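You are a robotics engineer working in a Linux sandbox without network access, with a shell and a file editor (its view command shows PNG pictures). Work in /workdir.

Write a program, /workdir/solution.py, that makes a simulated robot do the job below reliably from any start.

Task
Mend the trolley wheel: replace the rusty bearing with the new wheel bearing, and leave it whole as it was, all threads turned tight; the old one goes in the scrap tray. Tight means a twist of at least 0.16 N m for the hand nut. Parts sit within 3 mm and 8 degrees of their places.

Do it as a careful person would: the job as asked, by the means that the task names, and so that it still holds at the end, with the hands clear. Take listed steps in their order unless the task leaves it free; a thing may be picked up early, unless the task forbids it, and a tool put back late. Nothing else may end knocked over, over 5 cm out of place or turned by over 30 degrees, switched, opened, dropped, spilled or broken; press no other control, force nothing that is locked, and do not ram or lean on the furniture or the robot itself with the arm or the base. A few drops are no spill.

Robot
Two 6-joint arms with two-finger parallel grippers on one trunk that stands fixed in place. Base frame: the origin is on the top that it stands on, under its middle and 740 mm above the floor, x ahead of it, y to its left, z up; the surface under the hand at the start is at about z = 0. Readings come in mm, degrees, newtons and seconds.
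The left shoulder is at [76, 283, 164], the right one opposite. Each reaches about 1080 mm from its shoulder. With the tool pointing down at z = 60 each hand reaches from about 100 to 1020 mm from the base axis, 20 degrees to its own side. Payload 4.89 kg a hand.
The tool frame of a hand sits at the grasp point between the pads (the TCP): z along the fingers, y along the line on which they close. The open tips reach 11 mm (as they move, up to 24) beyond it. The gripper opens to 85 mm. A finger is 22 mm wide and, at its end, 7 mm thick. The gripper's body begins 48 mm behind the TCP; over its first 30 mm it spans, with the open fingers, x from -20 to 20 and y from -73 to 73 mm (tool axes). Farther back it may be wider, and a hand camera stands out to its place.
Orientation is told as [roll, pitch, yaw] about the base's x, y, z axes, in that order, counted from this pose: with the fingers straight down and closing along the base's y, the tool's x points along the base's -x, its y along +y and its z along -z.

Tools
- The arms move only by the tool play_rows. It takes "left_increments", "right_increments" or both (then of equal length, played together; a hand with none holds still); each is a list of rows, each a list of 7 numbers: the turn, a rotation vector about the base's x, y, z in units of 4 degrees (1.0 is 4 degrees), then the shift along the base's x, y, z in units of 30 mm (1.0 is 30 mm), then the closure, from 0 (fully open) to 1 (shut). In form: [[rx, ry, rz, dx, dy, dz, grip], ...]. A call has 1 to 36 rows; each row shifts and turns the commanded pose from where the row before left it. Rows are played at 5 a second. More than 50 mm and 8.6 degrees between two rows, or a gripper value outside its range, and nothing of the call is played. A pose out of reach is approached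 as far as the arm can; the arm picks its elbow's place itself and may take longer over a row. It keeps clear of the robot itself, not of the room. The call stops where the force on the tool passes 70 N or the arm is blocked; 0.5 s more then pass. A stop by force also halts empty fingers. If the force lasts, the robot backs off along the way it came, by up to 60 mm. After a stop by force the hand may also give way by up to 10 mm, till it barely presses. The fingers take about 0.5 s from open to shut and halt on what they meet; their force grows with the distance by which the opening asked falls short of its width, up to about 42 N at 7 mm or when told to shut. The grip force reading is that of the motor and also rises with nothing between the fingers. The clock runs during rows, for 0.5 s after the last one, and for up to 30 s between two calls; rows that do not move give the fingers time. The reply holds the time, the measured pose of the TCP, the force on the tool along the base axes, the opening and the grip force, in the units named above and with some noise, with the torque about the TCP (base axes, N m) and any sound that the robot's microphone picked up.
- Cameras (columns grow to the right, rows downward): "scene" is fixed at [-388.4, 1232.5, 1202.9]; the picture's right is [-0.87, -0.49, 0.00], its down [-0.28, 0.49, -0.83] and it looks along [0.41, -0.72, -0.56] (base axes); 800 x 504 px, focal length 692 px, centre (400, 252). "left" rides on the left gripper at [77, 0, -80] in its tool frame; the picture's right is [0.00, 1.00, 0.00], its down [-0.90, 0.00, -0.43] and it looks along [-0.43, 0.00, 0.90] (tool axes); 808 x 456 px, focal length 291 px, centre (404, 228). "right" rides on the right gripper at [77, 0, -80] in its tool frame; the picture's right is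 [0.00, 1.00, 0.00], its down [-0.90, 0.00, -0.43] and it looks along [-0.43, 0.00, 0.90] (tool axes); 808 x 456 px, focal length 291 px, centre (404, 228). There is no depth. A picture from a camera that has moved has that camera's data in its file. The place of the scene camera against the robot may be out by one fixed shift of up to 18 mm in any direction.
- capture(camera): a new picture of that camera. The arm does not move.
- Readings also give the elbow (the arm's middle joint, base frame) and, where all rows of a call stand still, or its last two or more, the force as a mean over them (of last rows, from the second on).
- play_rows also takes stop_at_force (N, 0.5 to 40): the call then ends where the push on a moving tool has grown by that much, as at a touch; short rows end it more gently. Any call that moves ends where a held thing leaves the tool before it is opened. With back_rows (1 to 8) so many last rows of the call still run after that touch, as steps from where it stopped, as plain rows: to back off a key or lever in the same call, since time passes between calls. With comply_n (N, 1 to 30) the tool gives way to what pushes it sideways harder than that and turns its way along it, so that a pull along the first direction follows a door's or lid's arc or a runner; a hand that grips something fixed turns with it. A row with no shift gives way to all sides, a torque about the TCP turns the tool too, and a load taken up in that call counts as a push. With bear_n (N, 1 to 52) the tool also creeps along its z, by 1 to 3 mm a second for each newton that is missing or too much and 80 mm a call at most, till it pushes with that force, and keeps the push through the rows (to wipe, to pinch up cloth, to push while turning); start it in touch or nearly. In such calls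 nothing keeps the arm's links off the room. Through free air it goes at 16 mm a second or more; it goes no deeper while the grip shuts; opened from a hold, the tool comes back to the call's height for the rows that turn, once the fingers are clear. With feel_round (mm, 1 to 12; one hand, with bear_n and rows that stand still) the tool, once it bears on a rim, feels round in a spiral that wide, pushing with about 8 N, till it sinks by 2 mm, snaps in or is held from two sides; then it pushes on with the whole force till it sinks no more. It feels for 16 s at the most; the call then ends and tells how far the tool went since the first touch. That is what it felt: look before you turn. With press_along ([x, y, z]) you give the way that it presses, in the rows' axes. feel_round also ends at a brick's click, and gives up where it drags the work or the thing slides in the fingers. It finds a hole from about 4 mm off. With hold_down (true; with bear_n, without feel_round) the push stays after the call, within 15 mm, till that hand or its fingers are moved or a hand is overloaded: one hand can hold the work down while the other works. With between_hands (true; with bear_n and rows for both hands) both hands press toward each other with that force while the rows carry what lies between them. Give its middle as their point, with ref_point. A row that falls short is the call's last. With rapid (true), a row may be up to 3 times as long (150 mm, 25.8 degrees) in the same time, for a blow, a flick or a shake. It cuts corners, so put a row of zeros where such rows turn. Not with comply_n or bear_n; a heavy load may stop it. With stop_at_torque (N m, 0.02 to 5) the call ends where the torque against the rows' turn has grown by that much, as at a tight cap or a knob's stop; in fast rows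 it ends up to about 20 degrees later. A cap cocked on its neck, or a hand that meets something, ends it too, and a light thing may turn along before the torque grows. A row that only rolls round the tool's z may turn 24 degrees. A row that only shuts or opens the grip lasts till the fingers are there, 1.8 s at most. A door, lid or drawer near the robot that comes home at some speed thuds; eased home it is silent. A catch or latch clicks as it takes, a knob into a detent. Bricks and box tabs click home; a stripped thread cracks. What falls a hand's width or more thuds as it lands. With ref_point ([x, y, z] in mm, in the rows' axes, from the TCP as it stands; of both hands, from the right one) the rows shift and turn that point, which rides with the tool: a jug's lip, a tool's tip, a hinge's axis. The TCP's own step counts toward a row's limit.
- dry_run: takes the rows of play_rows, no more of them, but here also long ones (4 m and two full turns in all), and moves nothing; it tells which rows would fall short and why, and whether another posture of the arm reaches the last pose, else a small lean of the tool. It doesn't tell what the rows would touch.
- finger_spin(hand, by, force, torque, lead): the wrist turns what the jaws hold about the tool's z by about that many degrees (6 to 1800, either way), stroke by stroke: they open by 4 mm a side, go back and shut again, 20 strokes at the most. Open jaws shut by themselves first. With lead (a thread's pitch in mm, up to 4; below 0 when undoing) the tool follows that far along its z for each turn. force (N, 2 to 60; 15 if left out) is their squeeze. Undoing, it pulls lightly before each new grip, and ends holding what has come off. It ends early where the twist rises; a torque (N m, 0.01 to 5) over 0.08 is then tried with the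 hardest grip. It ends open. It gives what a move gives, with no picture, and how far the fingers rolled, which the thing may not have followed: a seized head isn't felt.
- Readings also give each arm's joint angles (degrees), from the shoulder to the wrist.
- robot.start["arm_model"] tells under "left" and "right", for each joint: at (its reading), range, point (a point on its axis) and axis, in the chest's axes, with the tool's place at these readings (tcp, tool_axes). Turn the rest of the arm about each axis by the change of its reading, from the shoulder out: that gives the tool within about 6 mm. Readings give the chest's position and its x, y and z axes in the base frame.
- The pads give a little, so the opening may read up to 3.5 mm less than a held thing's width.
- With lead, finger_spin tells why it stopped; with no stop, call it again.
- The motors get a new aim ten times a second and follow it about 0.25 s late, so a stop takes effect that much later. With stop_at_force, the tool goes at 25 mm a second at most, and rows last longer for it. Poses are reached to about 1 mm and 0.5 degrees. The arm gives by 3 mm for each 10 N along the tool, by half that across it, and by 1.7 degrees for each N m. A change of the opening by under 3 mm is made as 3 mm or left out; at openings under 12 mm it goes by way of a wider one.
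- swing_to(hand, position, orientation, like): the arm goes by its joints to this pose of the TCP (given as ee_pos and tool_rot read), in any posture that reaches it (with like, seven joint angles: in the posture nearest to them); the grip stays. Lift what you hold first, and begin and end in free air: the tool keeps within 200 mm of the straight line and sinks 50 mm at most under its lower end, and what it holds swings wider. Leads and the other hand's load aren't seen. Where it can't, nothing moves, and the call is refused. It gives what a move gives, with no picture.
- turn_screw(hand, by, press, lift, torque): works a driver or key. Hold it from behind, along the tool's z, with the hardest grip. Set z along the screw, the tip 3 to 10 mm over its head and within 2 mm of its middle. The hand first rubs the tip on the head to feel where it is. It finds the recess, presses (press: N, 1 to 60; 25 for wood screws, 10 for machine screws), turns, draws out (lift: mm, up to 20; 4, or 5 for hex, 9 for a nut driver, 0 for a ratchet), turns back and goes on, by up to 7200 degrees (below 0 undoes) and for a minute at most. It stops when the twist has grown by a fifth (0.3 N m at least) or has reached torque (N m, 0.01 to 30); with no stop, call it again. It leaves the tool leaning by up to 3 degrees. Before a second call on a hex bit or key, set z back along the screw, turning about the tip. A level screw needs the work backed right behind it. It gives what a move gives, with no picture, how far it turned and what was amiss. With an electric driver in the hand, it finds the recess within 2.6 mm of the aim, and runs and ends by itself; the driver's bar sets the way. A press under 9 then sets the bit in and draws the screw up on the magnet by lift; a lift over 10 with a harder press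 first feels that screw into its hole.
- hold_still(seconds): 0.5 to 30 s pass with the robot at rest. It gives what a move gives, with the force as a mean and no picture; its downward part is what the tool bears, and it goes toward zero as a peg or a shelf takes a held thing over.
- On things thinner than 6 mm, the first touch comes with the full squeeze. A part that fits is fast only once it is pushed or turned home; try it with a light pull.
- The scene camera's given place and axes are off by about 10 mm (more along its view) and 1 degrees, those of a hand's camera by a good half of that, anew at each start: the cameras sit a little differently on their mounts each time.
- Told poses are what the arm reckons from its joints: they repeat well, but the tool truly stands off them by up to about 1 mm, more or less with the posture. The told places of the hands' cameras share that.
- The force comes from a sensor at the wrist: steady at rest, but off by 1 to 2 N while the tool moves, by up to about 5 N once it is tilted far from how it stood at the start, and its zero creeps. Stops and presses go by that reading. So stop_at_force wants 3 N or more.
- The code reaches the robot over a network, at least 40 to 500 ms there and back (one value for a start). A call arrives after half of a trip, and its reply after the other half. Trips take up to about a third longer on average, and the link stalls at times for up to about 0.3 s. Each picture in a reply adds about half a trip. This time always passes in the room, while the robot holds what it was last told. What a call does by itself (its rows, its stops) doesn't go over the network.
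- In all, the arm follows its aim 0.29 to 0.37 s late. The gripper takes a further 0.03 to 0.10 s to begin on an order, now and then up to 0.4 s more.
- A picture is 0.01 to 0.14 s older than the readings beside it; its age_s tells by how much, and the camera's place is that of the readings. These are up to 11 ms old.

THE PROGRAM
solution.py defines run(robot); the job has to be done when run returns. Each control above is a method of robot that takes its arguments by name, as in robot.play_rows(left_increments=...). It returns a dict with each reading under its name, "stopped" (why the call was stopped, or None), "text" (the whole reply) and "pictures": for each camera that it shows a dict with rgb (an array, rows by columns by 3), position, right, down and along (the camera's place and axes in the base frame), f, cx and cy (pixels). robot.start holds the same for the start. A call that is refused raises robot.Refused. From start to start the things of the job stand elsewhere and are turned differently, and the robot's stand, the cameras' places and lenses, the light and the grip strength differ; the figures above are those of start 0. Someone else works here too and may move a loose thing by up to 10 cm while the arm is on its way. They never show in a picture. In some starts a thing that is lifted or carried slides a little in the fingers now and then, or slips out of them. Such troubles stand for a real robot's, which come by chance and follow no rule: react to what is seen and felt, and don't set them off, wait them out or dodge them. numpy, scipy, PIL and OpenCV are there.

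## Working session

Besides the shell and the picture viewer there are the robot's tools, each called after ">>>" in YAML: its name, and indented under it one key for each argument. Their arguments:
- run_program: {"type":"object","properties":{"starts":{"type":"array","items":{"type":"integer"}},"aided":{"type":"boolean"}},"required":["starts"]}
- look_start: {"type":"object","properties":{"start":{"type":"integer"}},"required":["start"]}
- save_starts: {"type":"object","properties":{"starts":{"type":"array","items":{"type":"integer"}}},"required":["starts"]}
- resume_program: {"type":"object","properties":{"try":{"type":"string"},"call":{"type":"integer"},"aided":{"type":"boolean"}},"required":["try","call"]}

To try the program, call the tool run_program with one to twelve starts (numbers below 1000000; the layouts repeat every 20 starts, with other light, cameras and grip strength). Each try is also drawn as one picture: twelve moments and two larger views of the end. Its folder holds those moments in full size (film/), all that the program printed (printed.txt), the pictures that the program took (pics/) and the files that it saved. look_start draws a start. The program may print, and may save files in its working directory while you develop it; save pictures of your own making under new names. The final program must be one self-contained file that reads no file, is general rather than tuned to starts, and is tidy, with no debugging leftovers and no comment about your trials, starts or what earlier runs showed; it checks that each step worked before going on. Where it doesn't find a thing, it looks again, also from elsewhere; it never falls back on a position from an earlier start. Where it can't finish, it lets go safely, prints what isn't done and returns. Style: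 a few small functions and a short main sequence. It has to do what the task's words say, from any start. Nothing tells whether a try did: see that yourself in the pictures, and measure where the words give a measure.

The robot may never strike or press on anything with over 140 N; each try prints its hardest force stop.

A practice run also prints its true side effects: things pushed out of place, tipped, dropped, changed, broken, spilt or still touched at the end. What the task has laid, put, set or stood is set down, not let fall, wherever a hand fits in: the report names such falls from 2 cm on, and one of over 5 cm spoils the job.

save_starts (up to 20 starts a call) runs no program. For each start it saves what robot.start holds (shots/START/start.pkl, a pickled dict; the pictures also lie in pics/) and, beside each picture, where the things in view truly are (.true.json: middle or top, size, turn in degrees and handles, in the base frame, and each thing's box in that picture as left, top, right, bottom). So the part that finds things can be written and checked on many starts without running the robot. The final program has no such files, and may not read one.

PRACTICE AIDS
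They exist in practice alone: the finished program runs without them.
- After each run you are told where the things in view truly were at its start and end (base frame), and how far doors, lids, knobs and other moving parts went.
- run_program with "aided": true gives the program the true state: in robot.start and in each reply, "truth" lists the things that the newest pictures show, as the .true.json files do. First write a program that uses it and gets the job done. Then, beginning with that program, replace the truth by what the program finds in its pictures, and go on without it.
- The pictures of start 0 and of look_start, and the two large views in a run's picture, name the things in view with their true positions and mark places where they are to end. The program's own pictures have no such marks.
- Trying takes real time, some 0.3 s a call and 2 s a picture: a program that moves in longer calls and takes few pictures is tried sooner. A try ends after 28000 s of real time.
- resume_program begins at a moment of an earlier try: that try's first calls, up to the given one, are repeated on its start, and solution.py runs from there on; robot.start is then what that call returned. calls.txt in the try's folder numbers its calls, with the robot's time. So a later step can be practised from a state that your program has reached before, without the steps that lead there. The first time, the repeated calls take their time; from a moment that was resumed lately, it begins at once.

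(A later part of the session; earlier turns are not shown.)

```bash
cd /workdir && cat dev/build.sh && wc -l src/*.py && cat src/1_head.py src/3_hand.py
```

```text
#!/bin/sh
cd /workdir
cat src/[0-9]_*.py > solution.py
if [ "$1" != clean ]; then sed "s/^DROP = .*/DROP = ${1:-0.0}/" dev/hook.py >> solution.py; fi
python3 -m py_compile solution.py && wc -l solution.py
  258 src/1_head.py
  255 src/2_vision.py
  215 src/3_hand.py
  403 src/4_job.py
 1131 total
"""Mend the trolley wheel: strip the axle, scrap the rusty bearing, build up again with the new one.

The right arm does the work and sees with its own camera. Lengths are in mm, angles in degrees.
A pose is (x, y, z, pitch, yaw): of the TCP for the hand, of the middle for a part.
"""
from contextlib import suppress
from dataclasses import dataclass
from itertools import islice

import cv2
import numpy as np
from scipy.ndimage import maximum_filter
from scipy.optimize import least_squares
from scipy.spatial.transform import Rotation

AXLE_TOP = 157
THREAD_PITCH = 1.75
THREAD_LENGTH = 11  # how far the nut travels from the thread's start to its seat
TRAY_SIZE = (130, 100, 30)
TRAY_FLOOR = 4
LEAFLET_SIZE = (193, 420, 265)
LEAFLET_SLOPE = 2.0
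WALL_GAP = 11  # the least room between the table's far edge and the wall
PLATE_TOP = 6
BRACKET = [(41, 75, 0, 0, PLATE_TOP), (13, 24, 0, -79, 17), (13, 24, 0, 79, 17), (3, 75, 39, 0, 32)]  # box and top
WHEEL_FOOT, RIM_TOP = 45, 87  # of the wheel on the axle
LEAN = -33  # the hand's pitch at which the palm passes beside the axle
PITCHES = (0, LEAN, 20, -20, 40, -40, 57, 65)  # at which the hand can work at the table
YAWS = range(-165, 226, 15)
HOVER = 65  # the last stretch down is made slowly, by feel
SPARE = 14  # of the open fingers over a part's width
SEEN, FAINT = 0.38, 0.26  # the least match that counts as seeing a part: anywhere, and where it is expected
STROKE = 166  # the wrist joint turns the nut from this far on one side to as far on the other
TIGHT = 0.24  # N m, well above the least twist that counts
UP = np.array([0, 0, 1.0, 0, 0])


class Trouble(Exception):
    """A step did not work."""


# Geometry

def spin(section, count=24, phase=0.0):
    """The (radius, height) vectors of a section, each turned to so many angles round the z axis."""
    radius, height = np.reshape(section, (-1, 2)).T[..., None]
    angle = 2 * np.pi * (np.arange(count) + phase) / count
    return np.stack([radius * np.cos(angle), radius * np.sin(angle), height + 0 * angle], -1).reshape(-1, 3)


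def lattice(*axes):
    """Every combination of the values given for each axis, one to a row."""
    return np.stack(np.meshgrid(*axes, indexing='ij'), -1).reshape(-1, len(axes)).astype(float)


def around(centre, reach, step):
    offsets = np.arange(-reach, reach + step / 2, step)
    return lattice(offsets, offsets) + centre[:2]


def apart(a, b):
    """The distance between places as seen from above."""
    return np.linalg.norm(np.asarray(a)[..., :2] - np.asarray(b)[..., :2], axis=-1)


def unit(vectors):
    return vectors / np.maximum(np.linalg.norm(vectors, axis=-1, keepdims=True), 1e-9)


def placed(points, places):
    """The points of a level model at each place (x, y) or (x, y, yaw)."""
    yaw = np.radians(places[:, 2:3]) if places.shape[1] > 2 else np.zeros((len(places), 1))
    x, y, z = points.T
    return np.stack([places[:, :1] + x * np.cos(yaw) - y * np.sin(yaw),
                     places[:, 1:2] + x * np.sin(yaw) + y * np.cos(yaw), z + 0 * yaw], -1)


def local(points, place):
    """The x and y of points in the axes of a thing at (x, y, yaw)."""
    x, y, yaw = points[..., 0] - place[0], points[..., 1] - place[1], np.radians(place[2])
    return x * np.cos(yaw) + y * np.sin(yaw), y * np.cos(yaw) - x * np.sin(yaw)


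def tilted(poses):
    """A part's axes in the base frame."""
    return Rotation.from_euler('yz', poses[..., 3:], degrees=True)


def attitude(pitch, yaw, roll=0):
    """The tool's axes in the base frame."""
    return Rotation.from_euler('xyz', [roll, pitch, yaw], degrees=True) * Rotation.from_rotvec([0, np.pi, 0])


def wrist_at(pose):
    return pose[:3] - attitude(*pose[3:]).apply([0, 0, 242])


def fingertip(width):
    """How far the fingertips reach beyond the TCP at this opening."""
    return np.sqrt(57.5 ** 2 - (width / 2 - 5.5) ** 2) - 33


def finger_reach(width, pitch):
    """How far the lowest corner of a finger is below the TCP."""
    return fingertip(width) * np.cos(np.radians(pitch)) + 11 * abs(np.sin(np.radians(pitch)))


def finger_points(width, side):
    """Points on one finger and its linkage, in the tool frame."""
    tip, inner = fingertip(width), width / 2
    sections = [(tip, 11, inner, inner + 7), (tip - 18, 11, inner, inner + 10),
                (tip - 36, 13, inner, inner + 16), (tip - 50, 19, inner, inner + 32), (-48, 20, 0, 73)]
    return np.vstack([lattice([-x, 0, x], side * np.linspace(near, far, 3), [z]) for z, x, near, far in sections])


# The parts

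@dataclass
class Grip:
    """How the hand holds a part: its pitch against the part's, and the part's middle in the tool frame."""
    part: 'Part'
    width: float
    pitch: float
    offset: np.ndarray

    def hand_at(self, pose):
        pitch = pose[3] + self.pitch
        return np.r_[pose[:3] - attitude(pitch, pose[4]).apply(self.offset), pitch, pose[4]]

    def part_at(self, pose):
        return np.r_[pose[:3] + attitude(*pose[3:]).apply(self.offset), pose[3] - self.pitch, pose[4]]

    def righting(self):
        """The hand's pitches, first those at which letting go does most to right the part."""
        return sorted(PITCHES, key=lambda pitch: self.part.awry(pitch - self.pitch))


class EndGrip(Grip):
    """A grip on the ends of a part that has rolled up against something. The hand's pitch does not tilt it."""

    def hand_at(self, pose):
        return super().hand_at(pose * [1, 1, 1, 0, 1])

    def part_at(self, pose):
        return np.r_[super().part_at(pose)[:3], 90, pose[4] + 90]

    def righting(self):
        return [self.pitch + 90]


class Part:
    """A round part, the way up that it goes on the axle.

    profile: (radius, height, colour from there on) from the bore on top round to the bore underneath.
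    seat: the height of its underside on the axle.
    rests: the pitches at which it can lie still; a broad part may also be propped up by something.
    grips: the ways to grip it when it is upright, first the one that takes it along the axle.
    upturned: the weight of a match upside down; over 1 where that side has the faint lines.
    """

    def __init__(self, name, profile, seat, rests, *grips, upturned=0.9):
        self.name, self.rests, self.upturned = name, rests, upturned
        self.radius, self.height = np.max([corner[:2] for corner in profile], 0)
        self.section = np.array([corner[:2] for corner in profile]) - [0, self.height / 2]
        self.seat = seat + self.height / 2
        self.reversible = 180 not in rests
        self.propped = tuple(abs(pitch - tilt) for pitch in rests for tilt in (10, 20, 30, 42) if self.radius > 25)
        self.grips = [self.upright_grip(*grip) for grip in grips]
        self.grip = self.grips[0]
        self.model([corner[2] for corner in profile[:-1]])

    def model(self, colours):
        """Sample the faces, and the lines between them with the normals on their two sides."""
        runs = np.diff(self.section, axis=0)
        normals = unit(runs[:, ::-1] * [-1, 1])
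        counts = np.ceil(np.linalg.norm(runs, axis=1) / 6).astype(int)
        band = np.repeat(np.arange(len(runs)), counts)
        middles = self.section[band] + runs[band] * np.concatenate([(np.arange(n) + 0.5) / n for n in counts])[:, None]
        self.faces, self.normals = spin(middles, 12), spin(normals[band], 12)
        self.colours = np.repeat(np.array(colours)[band], 12)
        before, after = np.r_[0, :len(runs)], np.r_[:len(runs), len(runs) - 1]
        convex = (runs[before] * normals[after]).sum(1) >= 0
        before, after = before[convex], after[convex]
        crease = ((normals[before] * normals[after]).sum(1) < 0.5) | (before == after)
        crease |= np.array(colours)[before] != np.array(colours)[after]
        self.lines = np.vstack([spin(self.section[convex]), spin(middles)])
        self.tangents = np.vstack([spin([(1, 0)] * len(before), phase=6), spin(runs[band])])
        self.sides = [np.vstack([spin(normals[side]), spin(normals[band], phase=phase)])
                      for side, phase in ((before, -0.5), (after, 0.5))]
        self.creases = np.repeat(np.r_[crease, np.zeros(len(band), bool)], 24)

    def depth(self, pitch):
        """How far the part reaches below its middle at this pitch."""
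        return (np.stack([abs(np.sin(np.radians(pitch))), -np.cos(np.radians(pitch))], -1) @ self.section.T).max(-1)

    def lean(self, pitch):
        """By how much this pitch is off the part's right way up."""
        off = abs((pitch + 180) % 360 - 180)
        return min(off, 180 - off) if self.reversible else off

    def awry(self, pitch):
        """How bad it is to let go at this pitch: the part falls upright, or stays on its side, or tumbles."""
        lean = self.lean(pitch)
        if lean < np.degrees(np.arctan2(2 * self.radius, self.height)) - 3:
            return lean
        return 90 + min(rest / 2 + 5 * abs(lean - rest) for rest in self.rests)

    def points(self, pose):
        return tilted(pose).apply(spin(self.section, 12)) + pose[:3]

    def upright_grip(self, width, hold, pitch=0, ahead=0):
        """A grip with the fingertips hold above the part's underside, and its axis ahead of their middle."""
        rise = attitude(pitch, 0).inv().apply([0, 0, self.height / 2 - hold])
        return Grip(self, width, pitch, rise + [ahead, 0, fingertip(width)])

    def loose_grip(self, pitch, hand_pitch):
        """A grip round the part's widest, as deep as what it lies on allows."""
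        width = 2 * self.radius
        below = finger_reach(width, hand_pitch) - (fingertip(width) - 9) * np.cos(np.radians(hand_pitch))
        drop = attitude(hand_pitch, 0).inv().apply([0, 0, min(0, self.depth(pitch) - 1.5 - below)])
        return Grip(self, width, hand_pitch - pitch, drop + [0, 0, fingertip(width) - 9])

    def end_grip(self, hand_pitch, beyond):
        """A grip on the part's ends, with the fingertips so far beyond its axis."""
        return EndGrip(self, self.height, hand_pitch, np.array([0, 0, fingertip(self.height) - beyond]))


def sleeve(radius, height, colour):
    return [(6.7, height, colour), (radius, height, colour), (radius, 0, colour), (6.7, 0, '')]


def bearing(metal, seal):
    return [(6.3, 19, metal), (8.5, 19, seal), (12, 19, metal), (14.4, 19, metal), (14.4, 8, metal), (19, 8, metal),
            (19, 0, metal), (14, 0, seal), (9, 0, metal), (6.3, 0, '')]


def upended(profile):
    top = max(height for _, height, _ in profile)
    return [(radius, top - height, profile[i - 1][2]) for i, (radius, height, _) in enumerate(profile)][::-1]


TYRE = [(14.7, 54, 'dark'), (22, 54, 'dark'), (22, 42, 'dark'), (49.7, 42, 'grey'), (57, 41, 'grey'),
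        (61.5, 35, 'grey'), (62.5, 27, 'grey')]
DOME = [(0.1, 20.4, 'red'), (6, 20, 'red'), (10.5, 18, 'red'), (13, 15.3, 'red'), (13.8, 12.5, 'red'),
        (13.8, 0, 'red'), (6.2, 0, '')]
DISC = [(6.7, 11, 'yellow'), (15.5, 11, 'yellow'), (15.5, 6, 'yellow'), (28, 6, 'yellow'), (28, 0, 'yellow'),
        (6.7, 0, '')]
KNOB = [(6.4, 15, 'steel'), (19.7, 15, 'steel'), (19.7, 3, 'steel'), (11, 3, 'steel'), (11, 0, 'steel'), (6.4, 0, '')]
CAP = Part('hub cap', DOME, 145.5, (0, 90, 180), (28, 3), upturned=1.15)
NUT = Part('hand nut', KNOB, 128, (0, 90, 180), (39.5, 2.5), upturned=1.08)
COLLAR = Part('axle collar', sleeve(13, 9, 'grey'), 118, (0, 90), (26, 2))
GUARD = Part('thread guard', DISC, 107, (0, 180), (56, 1.5), (31, 7))
TOP_BEARING = Part('upper bearing', upended(bearing('steel', 'blue')), 88, (0, 80, 180), (38, 13))
WHEEL = Part('wheel', TYRE[:-1] + upended(TYRE), WHEEL_FOOT, (0,), (44, 46.5), (44, 47, 20), (44, 47, -20))
SPACER = Part('spacer', sleeve(11, 32, 'yellow'), 56, (0, 90), (22, 16, LEAN, 4))
NEW_BEARING = Part('new bearing', bearing('steel', 'blue'), 37, (0, 100, 180), (29, 12, LEAN, 7))
OLD_BEARING = Part('rusty bearing', bearing('rust', 'plain'), 37, (0, 100, 180), (29, 12, LEAN, 7))
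STACK = [OLD_BEARING, SPACER, WHEEL, TOP_BEARING, GUARD, COLLAR, NUT, CAP]


# Moving

def steps(route, stride=40):
    """The poses along a route, near enough to one another for rows."""
    poses = []
    for start, end in zip(route, route[1:]):
        count = max(np.linalg.norm((end - start)[:3]) / stride, np.linalg.norm((end - start)[3:]) / 7.5, 1)
        poses.extend(np.linspace(start, end, int(np.ceil(count)) + 1)[1:])
    return poses


class Hand:
    """The right hand and its camera."""

    def __init__(self, robot):
        self.robot = robot
        self.opening = self.wide = 85  # what the fingers are asked for now, and when they were last open
        self.grip = None
        self.told = ''  # the robot's replies since the fingers last shut
        self.mount = np.zeros(6)
        self.note(robot.start)
        self.lens = self.turn.inv().apply(robot.start['pictures']['right']['position'] - self.pose[:3])

    def note(self, reply):
        roll, pitch, yaw = reply['right_tool_rot']
        pan, self.wrist = reply['right_joint angles'][0], reply['right_joint angles'][6]
        yaw += 360 * round((pan - self.wrist - yaw) / 360)
        self.pose = np.r_[reply['right_ee_pos'], pitch, yaw]
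        self.turn = attitude(pitch, yaw, roll)
        self.width = reply['right_gripper_width']
        self.twist = abs(reply['right_torque'][2])
        self.told += reply['text']

    def holds(self):
        return self.grip is not None and self.width > self.opening + 3

    def increments(self, rows):
        return [[*map(float, np.divide(row, [4, 4, 4, 30, 30, 30])), 1 - self.opening / 85] for row in rows]

    def play(self, rows, **options):
        """Play rows of turn (degrees) and shift (mm). True if they were stopped short."""
        for first in range(0, len(rows), 36):
            try:
                reply = self.robot.play_rows(right_increments=self.increments(rows[first:first + 36]), **options)
            except self.robot.Refused as refusal:
                raise Trouble('the robot refused a move') from refusal
            self.note(reply)
            if self.grip and not self.holds():
                raise Trouble(f'the {self.grip.part.name} is not in the fingers')
            if reply['stopped']:
                return True
        return False

    def rows(self, poses):
        turns = [self.turn] + [attitude(*pose[3:]) for pose in poses]
        shifts = np.diff([self.pose] + list(poses), axis=0)[:, :3]
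        return [np.r_[(b * a.inv()).as_rotvec(degrees=True), shift] for a, b, shift in zip(turns, turns[1:], shifts)]

    def can_reach(self, route):
        """Whether the arm can follow the route and has some turn to spare at its end."""
        poses = steps([self.pose, *route])
        rows = self.rows(poses[::len(poses) // 32 + 1] + [poses[-1] + [0, 0, 0, 0, spare] for spare in (-6, 6)])
        try:
            return 'every row is in reach' in self.robot.dry_run(right_increments=self.increments(rows))['text']
        except self.robot.Refused:
            return False

    def feel_to(self, pose, force):
        """Go slowly toward a pose. True if a push of this force ended the move."""
        return self.play(self.rows(steps([self.pose, pose])), stop_at_force=force)

    def move(self, *route):
        stopped = self.play(self.rows(steps([self.pose, *route], 32)) + [np.zeros(6)] * 2)
        if stopped or np.linalg.norm(self.pose - route[-1]) > 6:
            raise Trouble('the hand was stopped on its way')

    def roll(self, degrees, rise=0.0, stride=23.5, **options):
        count = int(abs(degrees) // stride) + 1
        return self.play([np.array([0, 0, degrees, 0, 0, rise]) / count] * count, **options)

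    def open_to(self, width):
        self.opening = self.wide = width
        self.grip = None
        self.play([np.zeros(6)])

    def close(self, grip):
        self.opening = max(grip.width - 10, 0)
        self.play([np.zeros(6)])
        if not -4.5 < self.width - grip.width < 2.5:
            raise Trouble(f'the fingers did not get the {grip.part.name}')
        self.grip, self.told = grip, ''

    def let_go(self):
        self.open_to(self.wide)

    def look(self, canopies):
        picture = dict(self.robot.capture(camera='right')['pictures']['right'])
        picture['position'] = self.pose[:3] + self.turn.apply(self.lens)
        screens = [self.turn.apply(finger_points(self.width, side)) + self.pose[:3] for side in (-1, 1)]
        if self.grip:
            screens.append(self.grip.part.points(self.grip.part_at(self.pose)))
        return View(picture, self.mount, screens, canopies)


def arm_points(pose, width, shoulder):
    """Points of fingers, gripper, camera and wrist in the base frame, and the radius round each."""
    fingers = np.vstack([finger_points(width, side) for side in (-1, 1)])
    body = np.vstack([lattice([-30, 0, 30], [-35, 0, 35], [-88, -120, -150]),
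                      lattice([45, 65, 85], [-15, 15], [-80, -105]), lattice([-12, 12], [-63, -30, 0, 30, 63], [-62])])
    turn = attitude(*pose[3:])
    along, wrist = turn.apply([0, 0, 1]), wrist_at(pose)
    out = wrist[:2] - shoulder
    pan = np.arctan2(out[1], out[0]) - np.arcsin(min(1, 133 / np.linalg.norm(out)))
    across = np.array([-np.sin(pan), np.cos(pan), 0])
    inner = wrist - 100 * unit(np.cross(along, across))
    housings = [wrist + 60 * along, wrist, inner, inner - 65 * across, inner - 130 * across]
    return (np.vstack([turn.apply(np.vstack([fingers, body])) + pose[:3], housings]),
            np.repeat([0, 12, 50], [len(fingers), len(body), len(housings)]))


# The bench

def outside(points, place, half_x, half_y, middle_x=0, middle_y=0):
    """How far points are outside a box of a thing at (x, y, yaw), as seen from above."""
    x, y = local(points, place)
    return np.maximum(abs(x - middle_x) - half_x, abs(y - middle_y) - half_y)


class Bench:
    """What stands where."""

    def __init__(self, views, axle):
        self.axle = axle
        self.bracket = find_bracket(views, axle)
        self.poses = {part: self.seated(part) for part in STACK}
        self.room = bare_table(views)
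        self.far_edge = CELLS[self.room > 30, 0].max(initial=0) + 28
        self.side_edge = CELLS[self.room > 30, 1].min(initial=0) - 30
        self.tray, tray_fit = find_tray(views, CELLS[self.room == 0][::2])
        self.leaflet, leaflet_fit = find_leaflet(views, axle)
        if leaflet_fit < 0.3:
            self.leaflet[0] = self.far_edge
        if tray_fit < 0.5:
            raise Trouble('the scrap tray is not to be seen')

    def seated(self, part):
        return np.r_[self.axle, part.seat, 0, 0]

    def on_axle(self, pose):
        return apart(pose, self.axle) < 8

    def has_wheel(self):
        return WHEEL in self.poses and bool(self.on_axle(self.poses[WHEEL]))

    def off_tray(self, points):
        return outside(points, self.tray, TRAY_SIZE[0] / 2, TRAY_SIZE[1] / 2)

    def off_leaflet(self, points):
        return outside(points, self.leaflet, LEAFLET_SIZE[0] / 2, LEAFLET_SIZE[1] / 2, LEAFLET_SIZE[0] / 2)

    def canopies(self):
        """Points of the leaflet's upper part, and of the wheel while it is on the axle."""
        front = lattice(np.linspace(WHEEL_FOOT, LEAFLET_SIZE[2], 8), np.linspace(-0.5, 0.5, 8))
        front = front @ [[1 / LEAFLET_SLOPE, 0, 1], [0, LEAFLET_SIZE[1], 0]]
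        return [*placed(front, self.leaflet[None])] + [WHEEL.points(self.seated(WHEEL))] * self.has_wheel()

    def height(self, points, margin, but=None, axle=True):
        """The top of whatever is within margin of each point, leaving out one part and maybe all on the axle."""
        discs = [(self.axle, 28, 37), (self.axle, 7, AXLE_TOP)] * axle
        for part, pose in self.poses.items():
            if part is not but and (axle or not self.on_axle(pose)):
                middles = tilted(pose).apply(part.section[:, 1:] * [0, 0, 1]) + pose[:3]
                discs += [(middle, radius, middle[2] + radius * abs(np.sin(np.radians(pose[3]))))
                          for middle, radius in zip(middles, part.section[:, 0])]
        slope = ((local(points, self.leaflet)[0] + margin + 5) * LEAFLET_SLOPE).clip(0, LEAFLET_SIZE[2])
        wall = self.off_tray(points) + 3
        return np.max([*(top * (apart(points, middle) < radius + margin) for middle, radius, top in discs),
                       *(top * (outside(points, self.bracket, *box) < margin) for *box, top in BRACKET),
                       np.where(abs(wall) < margin + 3, TRAY_SIZE[2], TRAY_FLOOR * (wall < 0)),
                       slope * (self.off_leaflet(points) < margin + 10)], 0)

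    def possible(self, part, spots, pitches):
        """The poses in which the part could be at these spots: on table, tray, bracket, wheel or axle."""
        free = (spots[:, 0] < self.far_edge) & (spots[:, 1] > self.side_edge + 20) & (apart(spots, self.axle) > 25)
        free &= self.off_leaflet(spots) > (15 if part.colours[0] in ('grey', 'steel') else 4)  # its print is grey, too
        plate, *walls = (outside(spots, self.bracket, *box) for *box, _ in BRACKET)
        for other, pose in self.poses.items():
            if other is not part and not self.on_axle(pose):
                free &= apart(spots, pose) > other.radius
        floors = np.c_[spots, np.select([plate < 0, self.off_tray(spots) < 0], [PLATE_TOP, TRAY_FLOOR])]
        poses = [resting(part, floors[free & (np.min(walls, 0) > 6)], pitches)]
        if part is not WHEEL and self.has_wheel():
            floors[:, 2] = RIM_TOP
            flat = [pitch for pitch in pitches if pitch % 180 == 0]
            poses.append(resting(part, floors[free & (apart(spots, self.axle) < WHEEL.radius)], flat))
        if self.on_axle(spots).any():
            poses.append(self.seated(part) + np.arange(0, AXLE_TOP + part.height / 2 - part.seat, 2)[:, None] * UP)
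        return np.vstack(poses)

    def note(self, part, pose):
        """Take down where a part was seen; on the axle its place is known better than it is seen."""
        if self.on_axle(pose):
            pose = self.seated(part) + (pose[2] - part.seat) * (pose[2] > part.seat + 5) * UP
        self.poses[part] = pose

    def room_for(self, part):
        """For each of the cells, how much room the part would have round it there."""
        inland = np.minimum(self.far_edge - CELLS[:, 0] - 20, CELLS[:, 1] - self.side_edge)
        room = [self.room, apart(CELLS, self.axle) - 90, self.off_tray(CELLS), self.off_leaflet(CELLS) - 40,
                inland - (0 if part is WHEEL else 60)]
        room += [apart(CELLS, pose) - other.radius - (25 if other.grip.pitch or part.grip.pitch else 0)
                 for other, pose in self.poses.items() if other is not part]
        return np.min(room, 0) - part.radius
```

```bash
cd /workdir && cat src/4_job.py
```

```text
# Handling

class Job:
    """The hand at the bench."""

    def __init__(self, robot):
        self.hand = Hand(robot)
        self.bench = None
        self.missed = np.empty((0, 5))  # the poses in which the hand has tried for a part in vain
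        self.shoulders = np.array([robot.start['arm_model'][side]['point'][0][:2] for side in ('right', 'left')])

    def headroom(self, pose, width, margin, floor=0, **ignored):
        """How far the hand, and any load that isn't ignored, are above whatever is within margin of them."""
        points, radii = arm_points(pose, width, self.shoulders[0])
        if self.hand.grip and not ignored:
            points = np.vstack([points, self.hand.grip.part.points(self.hand.grip.part_at(pose))])
            radii = np.pad(radii, (0, len(points) - len(radii)))
        ground = self.bench.height(points, radii + margin, **ignored) if self.bench else LEAFLET_SIZE[2]
        return (points[:, 2] - radii - np.maximum(ground, floor)).min()

    def off_wall(self, pose, width):
        """How far the hand is from the wall behind the table."""
        points, radii = arm_points(pose, width, self.shoulders[0])
        return self.bench.far_edge + WALL_GAP - (points[:, 0] + radii).max() if self.bench else np.inf

    def hand_poses(self, grip, place, yaws=YAWS):
        """The poses in which the open hand is clear when it has the part in this place, the best first."""
        ranked = []
        for yaw in yaws:
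            pose = grip.hand_at(np.r_[place[:4], yaw])
            floor = place[2] - grip.part.depth(place[3])
            pose[2] = max(pose[2], floor + 1.5 + finger_reach(grip.width, pose[3]))
            gap, aside = self.off_wall(pose, grip.width + SPARE), not self.bench.on_axle(place)
            clear = sum(gap > margin and self.headroom(pose, grip.width + SPARE, margin, but=grip.part, axle=aside) > 0
                        for margin in (2, 10, 22))
            if clear and apart(wrist_at(pose), self.shoulders[0]) > 250:
                clear += 2 * (gap > 30)
                misses = (apart(pose, self.missed) < 15) & (abs((yaw - self.missed[:, 4] + 90) % 180 - 90) < 40)
                ranked.append((abs(yaw - 90 * (pose[3] < 0)) - 100 * clear + 400 * misses.sum(), pose))
        return [pose for _, pose in sorted(ranked, key=lambda entry: entry[0])]

    def route(self, goal, beyond):
        """The legs up, across and down to the goal, if the hand can get there and beyond. Loads are carried low."""
        hand, start = self.hand, self.hand.pose
        first, last = (np.r_[wrist_at(pose), 0, pose[4]] for pose in (start, goal))
        for via in ([], [first, np.r_[self.shoulders[0] + 300, 0, 0, (start[4] + goal[4]) / 2], last]):
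            ends = np.array([start, start, *via, goal]) * (1 - UP)
            flat = np.array(steps(ends, 30))
            flat[:, 0] -= [max(25 - self.off_wall(pose, hand.width), 0) for pose in flat]
            flat = np.vstack([ends[0], flat, ends[-1]])
            height = maximum_filter([15 - self.headroom(pose, hand.width, 25, WHEEL.height) for pose in flat], 3)
            height = np.minimum(np.maximum.accumulate(height), np.maximum.accumulate(height[::-1])[::-1])
            if np.linalg.norm(flat - flat[0], axis=1).max() < 8:
                height[:] = max(start[2], goal[2])
            height = np.maximum(height, 0 if hand.grip else np.linspace(start[2], goal[2], len(flat)))
            across = flat + height[:, None] * UP
            if hand.can_reach([*across, goal, beyond]):
                return across[:1], across[1:], [goal]
        return None

    def go(self, goals, above=0):
        """Bring the hand so far above the first of the goals that it can reach. Gives that goal, or None."""
        for goal in goals:
            route = self.route(goal + above * UP, goal)
            if route:
                for leg in route:
                    if np.linalg.norm(leg[-1] - self.hand.pose) > 1.5:
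                        self.hand.move(*leg)
                return goal
        return None

    def look(self):
        return self.hand.look(self.bench.canopies() if self.bench else [])

    def views_from(self, choices):
        """A picture from each list of poses in which the hand can reach one."""
        return [self.look() for poses in choices if self.go(poses) is not None]

    def survey(self, yaw=0):
        """Pictures of the whole table from high up."""
        stands = (380, -280, 0), (350, -280, 25), (300, 0, 25), (380, 120, 0)
        return self.views_from([np.array([x, y, 420, pitch, yaw])] for x, y, pitch in stands)

    def look_at(self, point, distance, yaws=(-45, 45, 135)):
        """Pictures of a point from several sides."""
        def poses(yaw):
            for pitch, extra, turn in lattice([0, -25, 25, 45, -45], [0, 50, 100], [0, 30, -30]):
                pose = np.r_[point[:3] - attitude(pitch, yaw + turn).apply([0, 0, distance + extra]), pitch, yaw + turn]
                if self.headroom(pose, self.hand.width, 30) > 10 and self.off_wall(pose, self.hand.width) > 30:
                    yield pose
        return self.views_from(map(poses, yaws))

    def map_bench(self, yaw):
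        """Find the axle, set the camera right by looking at the wheel from several sides, and map the table."""
        views = self.survey(yaw)
        axle, fit = find_axle(views)
        if fit < 0.35:
            raise Trouble('the wheel is not to be seen')
        self.bench = Bench(views, axle)
        close = self.views_from([np.r_[axle, 0, 0, 0] + offset] for offset in (
            (0, 0, 270, 0, 0), (0, 0, 200, 0, 0), (0, -90, 210, 0, 0), (0, -30, 210, LEAN, 75),
            (0, 0, 200, 0, 160), (0, 0, 270, 0, 160)))
        axle, misfit = calibrate(close, self.hand.mount, axle)
        if misfit > 1 or len(close) < 4:
            raise Trouble('the wheel does not look as it should')
        self.bench = Bench(views + close, axle)
        self.search(NEW_BEARING, views + close)

    def search(self, part, views, where=True):
        """Go through what looks like the part from afar, in these cells, till a closer look bears it out."""
        bench, found, best = self.bench, None, FAINT
        bench.poses.pop(part, None)
        taken = np.any([occupied(views, 2 * part.depth(pitch) - 2) for pitch in part.rests], 0)
        taken |= apart(CELLS, bench.axle) < WHEEL.radius
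        off_robot = (apart(CELLS, self.shoulders[:, None]).min(0) > 110) & (apart(CELLS, [0, 0]) > 65)
        poses = bench.possible(part, CELLS[where & taken & off_robot], part.rests)
        for witnesses in (2, 2, 1, 1, 1, 1):
            guess, _ = sighting(views, part, poses, witnesses)
            pose, close = guess, self.look_at(guess, 100)
            for reach, pitches in ((30, part.rests), (12, part.propped)):
                pose, fit = sighting(close, part, bench.possible(part, around(pose, reach, 3), pitches), 2)
                fit *= 0.85 ** (apart(pose, self.missed) < 15).sum()
                if fit > best:
                    found, best = pose, fit
            if best > SEEN:
                break
            poses = poses[np.linalg.norm((poses - guess)[:, :3], axis=1) > 25]
        if found is None:
            raise Trouble(f'the {part.name} is not to be found')
        bench.note(part, found)

    def spot_tray(self):
        for survey in (False, True):
            views = self.survey() if survey else self.look_at(np.r_[self.bench.tray[:2], 0], 200, [0])
            if views:
                tray, fit = find_tray(views, around(self.bench.tray, 140, 8))
                if fit > 0.5:
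                    self.bench.tray = tray
                    return
        raise Trouble('the scrap tray is not to be seen')

    def ways_to_grip(self, part):
        """(grip, part's pose, hand's poses): first as it goes on the axle, then those that can right it best."""
        place = self.bench.poses[part]
        sides = [place, place * [1, 1, 1, -1, 1] + [0, 0, 0, 0, 180]] if place[3] % 180 else [place]
        ways = [(grip, side) for grip in part.grips for side in sides if part.lean(side[3]) < 55]
        if part is not WHEEL and not self.bench.on_axle(place):
            ways += sorted(((part.loose_grip(side[3], pitch), side) for pitch in PITCHES for side in sides),
                           key=lambda way: part.awry(way[0].righting()[0] - way[0].pitch) // 15)
        if abs(part.lean(place[3]) - 90) < 15:
            ways += [(part.end_grip(pitch, beyond), side + [0, 0, 0, 0, 90])
                     for beyond in (2, -3) for pitch in PITCHES for side in sides]
        for grip, side in ways:
            yield grip, side, self.hand_poses(grip, side, side[4] % 360 + [-360, 0] if place[3] % 180 else YAWS)

    def approach(self, part):
        """Bring the open hand over the part. Gives the grip, and the part's pose as that grip has it."""
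        for grip, place, poses in self.ways_to_grip(part):
            pose = self.go(poses, HOVER)
            if pose is not None:
                self.hand.open_to(grip.width + SPARE)
                return grip, np.r_[place[:4], pose[4]]
        raise Trouble(f'the {part.name} is out of reach')

    def stays(self, part):
        """Whether one picture shows the part still as it was last seen. Takes down just where it shows it."""
        bench, before = self.bench, self.bench.poses[part]
        poses = np.vstack([before, bench.possible(part, around(before, 9, 3), part.rests)])
        pose, fit = sighting([self.look()], part, poses)
        if fit > FAINT:
            bench.note(part, pose)
        return fit > FAINT and np.linalg.norm((bench.poses[part] - before)[:4]) < 5

    def examine(self, part):
        """Find out from several sides where and how the part lies."""
        before = self.bench.poses[part]
        self.search(part, [self.look()] + self.look_at(before, 150), apart(CELLS, before) < 130)

    def between_fingers(self, part):
        pose, fit = sighting([self.look()], part, self.bench.poses[part][None])
        return fit > FAINT and apart(pose, self.bench.poses[part]) < 5

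    def pick_up(self, part):
        """Grip the part where it is by now, and lift it. True if it is held just as it goes on the axle."""
        hand, bench = self.hand, self.bench
        for by_feel in (False, False, True):
            grip, place = self.approach(part)
            if by_feel or self.stays(part):
                pose = grip.hand_at(np.r_[bench.poses[part][:3], place[3:]])
                self.missed = np.vstack([self.missed, pose])
                if hand.feel_to(pose, 4) and hand.pose[2] > pose[2] + 2.5:
                    raise Trouble(f'something is in the way of the fingers at the {part.name}')
                if by_feel or bench.on_axle(place) or self.between_fingers(part):
                    break
                hand.move(hand.pose + HOVER * UP)
            self.examine(part)
        hand.close(grip)
        del bench.poses[part]
        self.missed = self.missed[:0]
        self.lift()
        return grip is part.grip and place[3] == 0 and place[2] < part.height / 2 + TRAY_FLOOR + 1

    def lift(self):
        """Raise the load gently; off the axle, if it is on it."""
        hand, part, rise = self.hand, self.hand.grip.part, 15
        place = hand.grip.part_at(hand.pose)
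        if self.bench.on_axle(place):
            if part is NUT and place[2] < NUT.seat + THREAD_LENGTH + 5:
                self.unscrew()
            rise = max(AXLE_TOP + 15 + part.height / 2 - hand.grip.part_at(hand.pose)[2], 2)
        if hand.feel_to(hand.pose + rise * UP, 20 if part is CAP else 14):
            hand.let_go()
            raise Trouble(f'the {part.name} is stuck')

    def release(self, place):
        """Let go of the load in this place, draw the hand back, and see how the part has come to rest."""
        hand, part = self.hand, self.hand.grip.part
        hand.let_go()
        self.bench.poses[part] = place
        hand.move(hand.pose + HOVER * UP)
        if not self.stays(part):
            self.examine(part)

    def set_down(self, spots_for, floor):
        """Stand the load on the first spot that will do, as near to its right way up as the grip allows."""
        hand, grip = self.hand, self.hand.grip
        for pitch in np.subtract(grip.righting(), grip.pitch):
            for spot in islice(spots_for(grip.part), 30):
                pose = self.go(self.hand_poses(grip, np.r_[spot, floor + grip.part.depth(pitch), pitch])[:5], HOVER)
                if pose is not None:
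                    hand.feel_to(pose - 12 * UP, 3)
                    if hand.pose[2] < pose[2] + 10:
                        return self.release(grip.part_at(pose))
        raise Trouble(f'there is no room for the {grip.part.name}')

    def spots_for(self, part):
        """Spots in easy reach on the bare table, the roomiest and nearest first. The wheel's spot is kept free."""
        bench, (right, left) = self.bench, apart(CELLS, self.shoulders[:, None])
        ease = np.min([right - 280, 800 - right, left - 270, apart(CELLS, [0, 0]) - 130], 0)
        room = np.minimum(bench.room_for(part), ease)
        if part is not WHEEL and bench.has_wheel():
            for spot in islice(self.spots_for(WHEEL), 1):
                room = np.minimum(room, apart(CELLS, spot) - WHEEL.radius - part.radius)
        score = np.minimum(room, 50) + 0.15 * np.minimum(ease, 100)
        score -= 0.04 * apart(CELLS, bench.axle) + 0.1 * local(CELLS, bench.leaflet)[0].clip(0)
        score[room < 10] = -np.inf
        while np.isfinite(score.max()):
            spot = CELLS[score.argmax()]
            score[apart(CELLS, spot) < 25] = -np.inf
            if self.hand_poses(part.grip, np.r_[spot, part.height / 2, 0]):
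                yield spot

    def park(self):
        self.set_down(self.spots_for, 0)

    def regrip_nut(self, rise, wrist):
        """Open, turn the wrist joint back to this angle and grip the nut again, so high above its seat."""
        self.hand.open_to(NUT.grip.width + 12)
        self.hand.roll(self.hand.wrist - wrist)
        self.hand.move(NUT.grip.hand_at(np.r_[self.bench.axle, NUT.seat + rise, 0, self.hand.pose[4]]))
        self.hand.close(NUT.grip)

    def unscrew(self):
        """Turn the nut, stroke by stroke, till a light pull lifts it."""
        start, lead = NUT.grip.part_at(self.hand.pose)[2] - NUT.seat, THREAD_PITCH * 2 * STROKE / 360
        for stroke in range(14):
            self.regrip_nut(min(start + stroke * lead, THREAD_LENGTH), STROKE)
            self.hand.roll(2 * STROKE, lead)
            if not self.hand.feel_to(self.hand.pose + 7 * UP, 4):
                return
        self.hand.let_go()
        raise Trouble('the hand nut does not come off')

    def tighten(self):
        """Run the nut down till the twist rises, then turn on in small steps till it is tight."""
        hand, left, small_steps = self.hand, THREAD_LENGTH, 0
        while hand.twist < TIGHT:
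            if left < -10:
                raise Trouble('the hand nut does not get tight')
            if hand.wrist > STROKE - 10:
                self.regrip_nut(max(left, 0), -STROKE)
            before, small_steps = hand.wrist, small_steps - 1
            if small_steps > 0:
                hand.roll(-2.5)
            elif hand.roll(before - STROKE, THREAD_PITCH * (before - STROKE) / 360, 10, stop_at_torque=0.08):
                small_steps, hand.twist = 20, 0
            left -= THREAD_PITCH * (hand.wrist - before) / 360
        if left > 3:
            raise Trouble('the hand nut binds before it is down')

    def put_on(self):
        """Lower the load down the axle to its seat, fasten it, let go and see that it sits."""
        hand, bench, part = self.hand, self.bench, self.hand.grip.part
        pose = self.go(self.hand_poses(part.grip, bench.seated(part)), AXLE_TOP + 15 + part.height / 2 - part.seat)
        if pose is None:
            raise Trouble('the axle is out of reach')
        home = pose[2] + THREAD_LENGTH * (part is NUT)
        for attempt in range(4):
            if attempt:
                hand.play([np.zeros(6)] * 5, bear_n=8, feel_round=4, press_along=[0, 0, -1])
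            hand.feel_to(np.r_[hand.pose[:2], home - 9, pose[3:]], 16 if part is CAP else 6)
            if hand.pose[2] < home + 7 and (part is not CAP or 'snap' in hand.told):
                break
        else:
            raise Trouble(f'the {part.name} does not go home on the axle')
        if part is NUT:
            self.tighten()
        self.release(bench.seated(part))
        if (bench.poses[part] != bench.seated(part)).any():
            raise Trouble(f'the {part.name} does not sit in its place')

    def free_hand(self):
        """Put away what the hand still holds, or else open it and draw it back."""
        if self.hand.holds():
            self.lift()
            self.park()
        else:
            self.hand.let_go()
            self.hand.feel_to(self.hand.pose + HOVER * UP, 10)

    def recover(self, part, attempt):
        """After a mishap, get the hand free and find out where the part is."""
        self.free_hand()
        views = self.look_at(self.hand.pose * (1 - UP), 260, [0])
        views += self.look_at(self.bench.seated(WHEEL), 200, [0, 120]) + self.survey(30 * (attempt % 3 - 1))
        with suppress(Trouble):  # the part may be lying on it
            self.spot_tray()
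        self.search(part, views)


# The steps

def take_off(job, part):
    job.pick_up(part)
    job.park()


def scrap(job, part):
    job.pick_up(part)
    job.spot_tray()
    job.set_down(lambda _: [job.bench.tray[:2]], TRAY_FLOOR)
    job.spot_tray()
    if job.bench.off_tray(job.bench.poses[part]) > -10:
        raise Trouble(f'the {part.name} is not in the scrap tray')


def refit(job, part):
    for _ in range(5):
        if job.pick_up(part):
            return job.put_on()
        job.park()
    raise Trouble(f'the {part.name} cannot be gripped the right way up')


def persist(job, step, part, attempts=10):
    for attempt in range(attempts):
        try:
            if attempt:
                job.recover(part, attempt)
            return step(job, part)
        except Trouble:
            if attempt == attempts - 1:
                raise


def get_ready(robot, job):
    """Move the left arm out of the way and map the bench, from other sides if need be."""
    shift = (np.array([160, 220, 710]) - robot.start['left_ee_pos']) / 30 / 14
    robot.play_rows(left_increments=[[0, 0, 0, *map(float, shift), 0]] * 14)
    for yaw in (0, 40):
        with suppress(Trouble):
            return job.map_bench(yaw)
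    return job.map_bench(-40)


def withdraw(job):
    """Leave nothing in the fingers and take the hand well clear."""
    hand = job.hand
    with suppress(Trouble):
        job.free_hand()
    with suppress(Trouble):
        if hand.holds():
            hand.feel_to(hand.pose * (1 - UP), 3)
        hand.let_go()
        hand.feel_to(hand.pose + max(300 - hand.pose[2], 2) * UP, 10)


def run(robot):
    job = Job(robot)
    to_do = [(take_off, part) for part in STACK[:0:-1]] + [(scrap, OLD_BEARING)]
    to_do += [(refit, part) for part in [NEW_BEARING] + STACK[1:]]
    try:
        get_ready(robot, job)
        while to_do:
            persist(job, *to_do[0])
            to_do.pop(0)
        print('The wheel is mended and the rusty bearing is in the scrap tray.')
    except Trouble as trouble:
        print(f'Stopped, as {trouble}. Not done:',
              ', '.join(f'{step.__name__.replace("_", " ")} the {part.name}' for step, part in to_do))
    withdraw(job)
```

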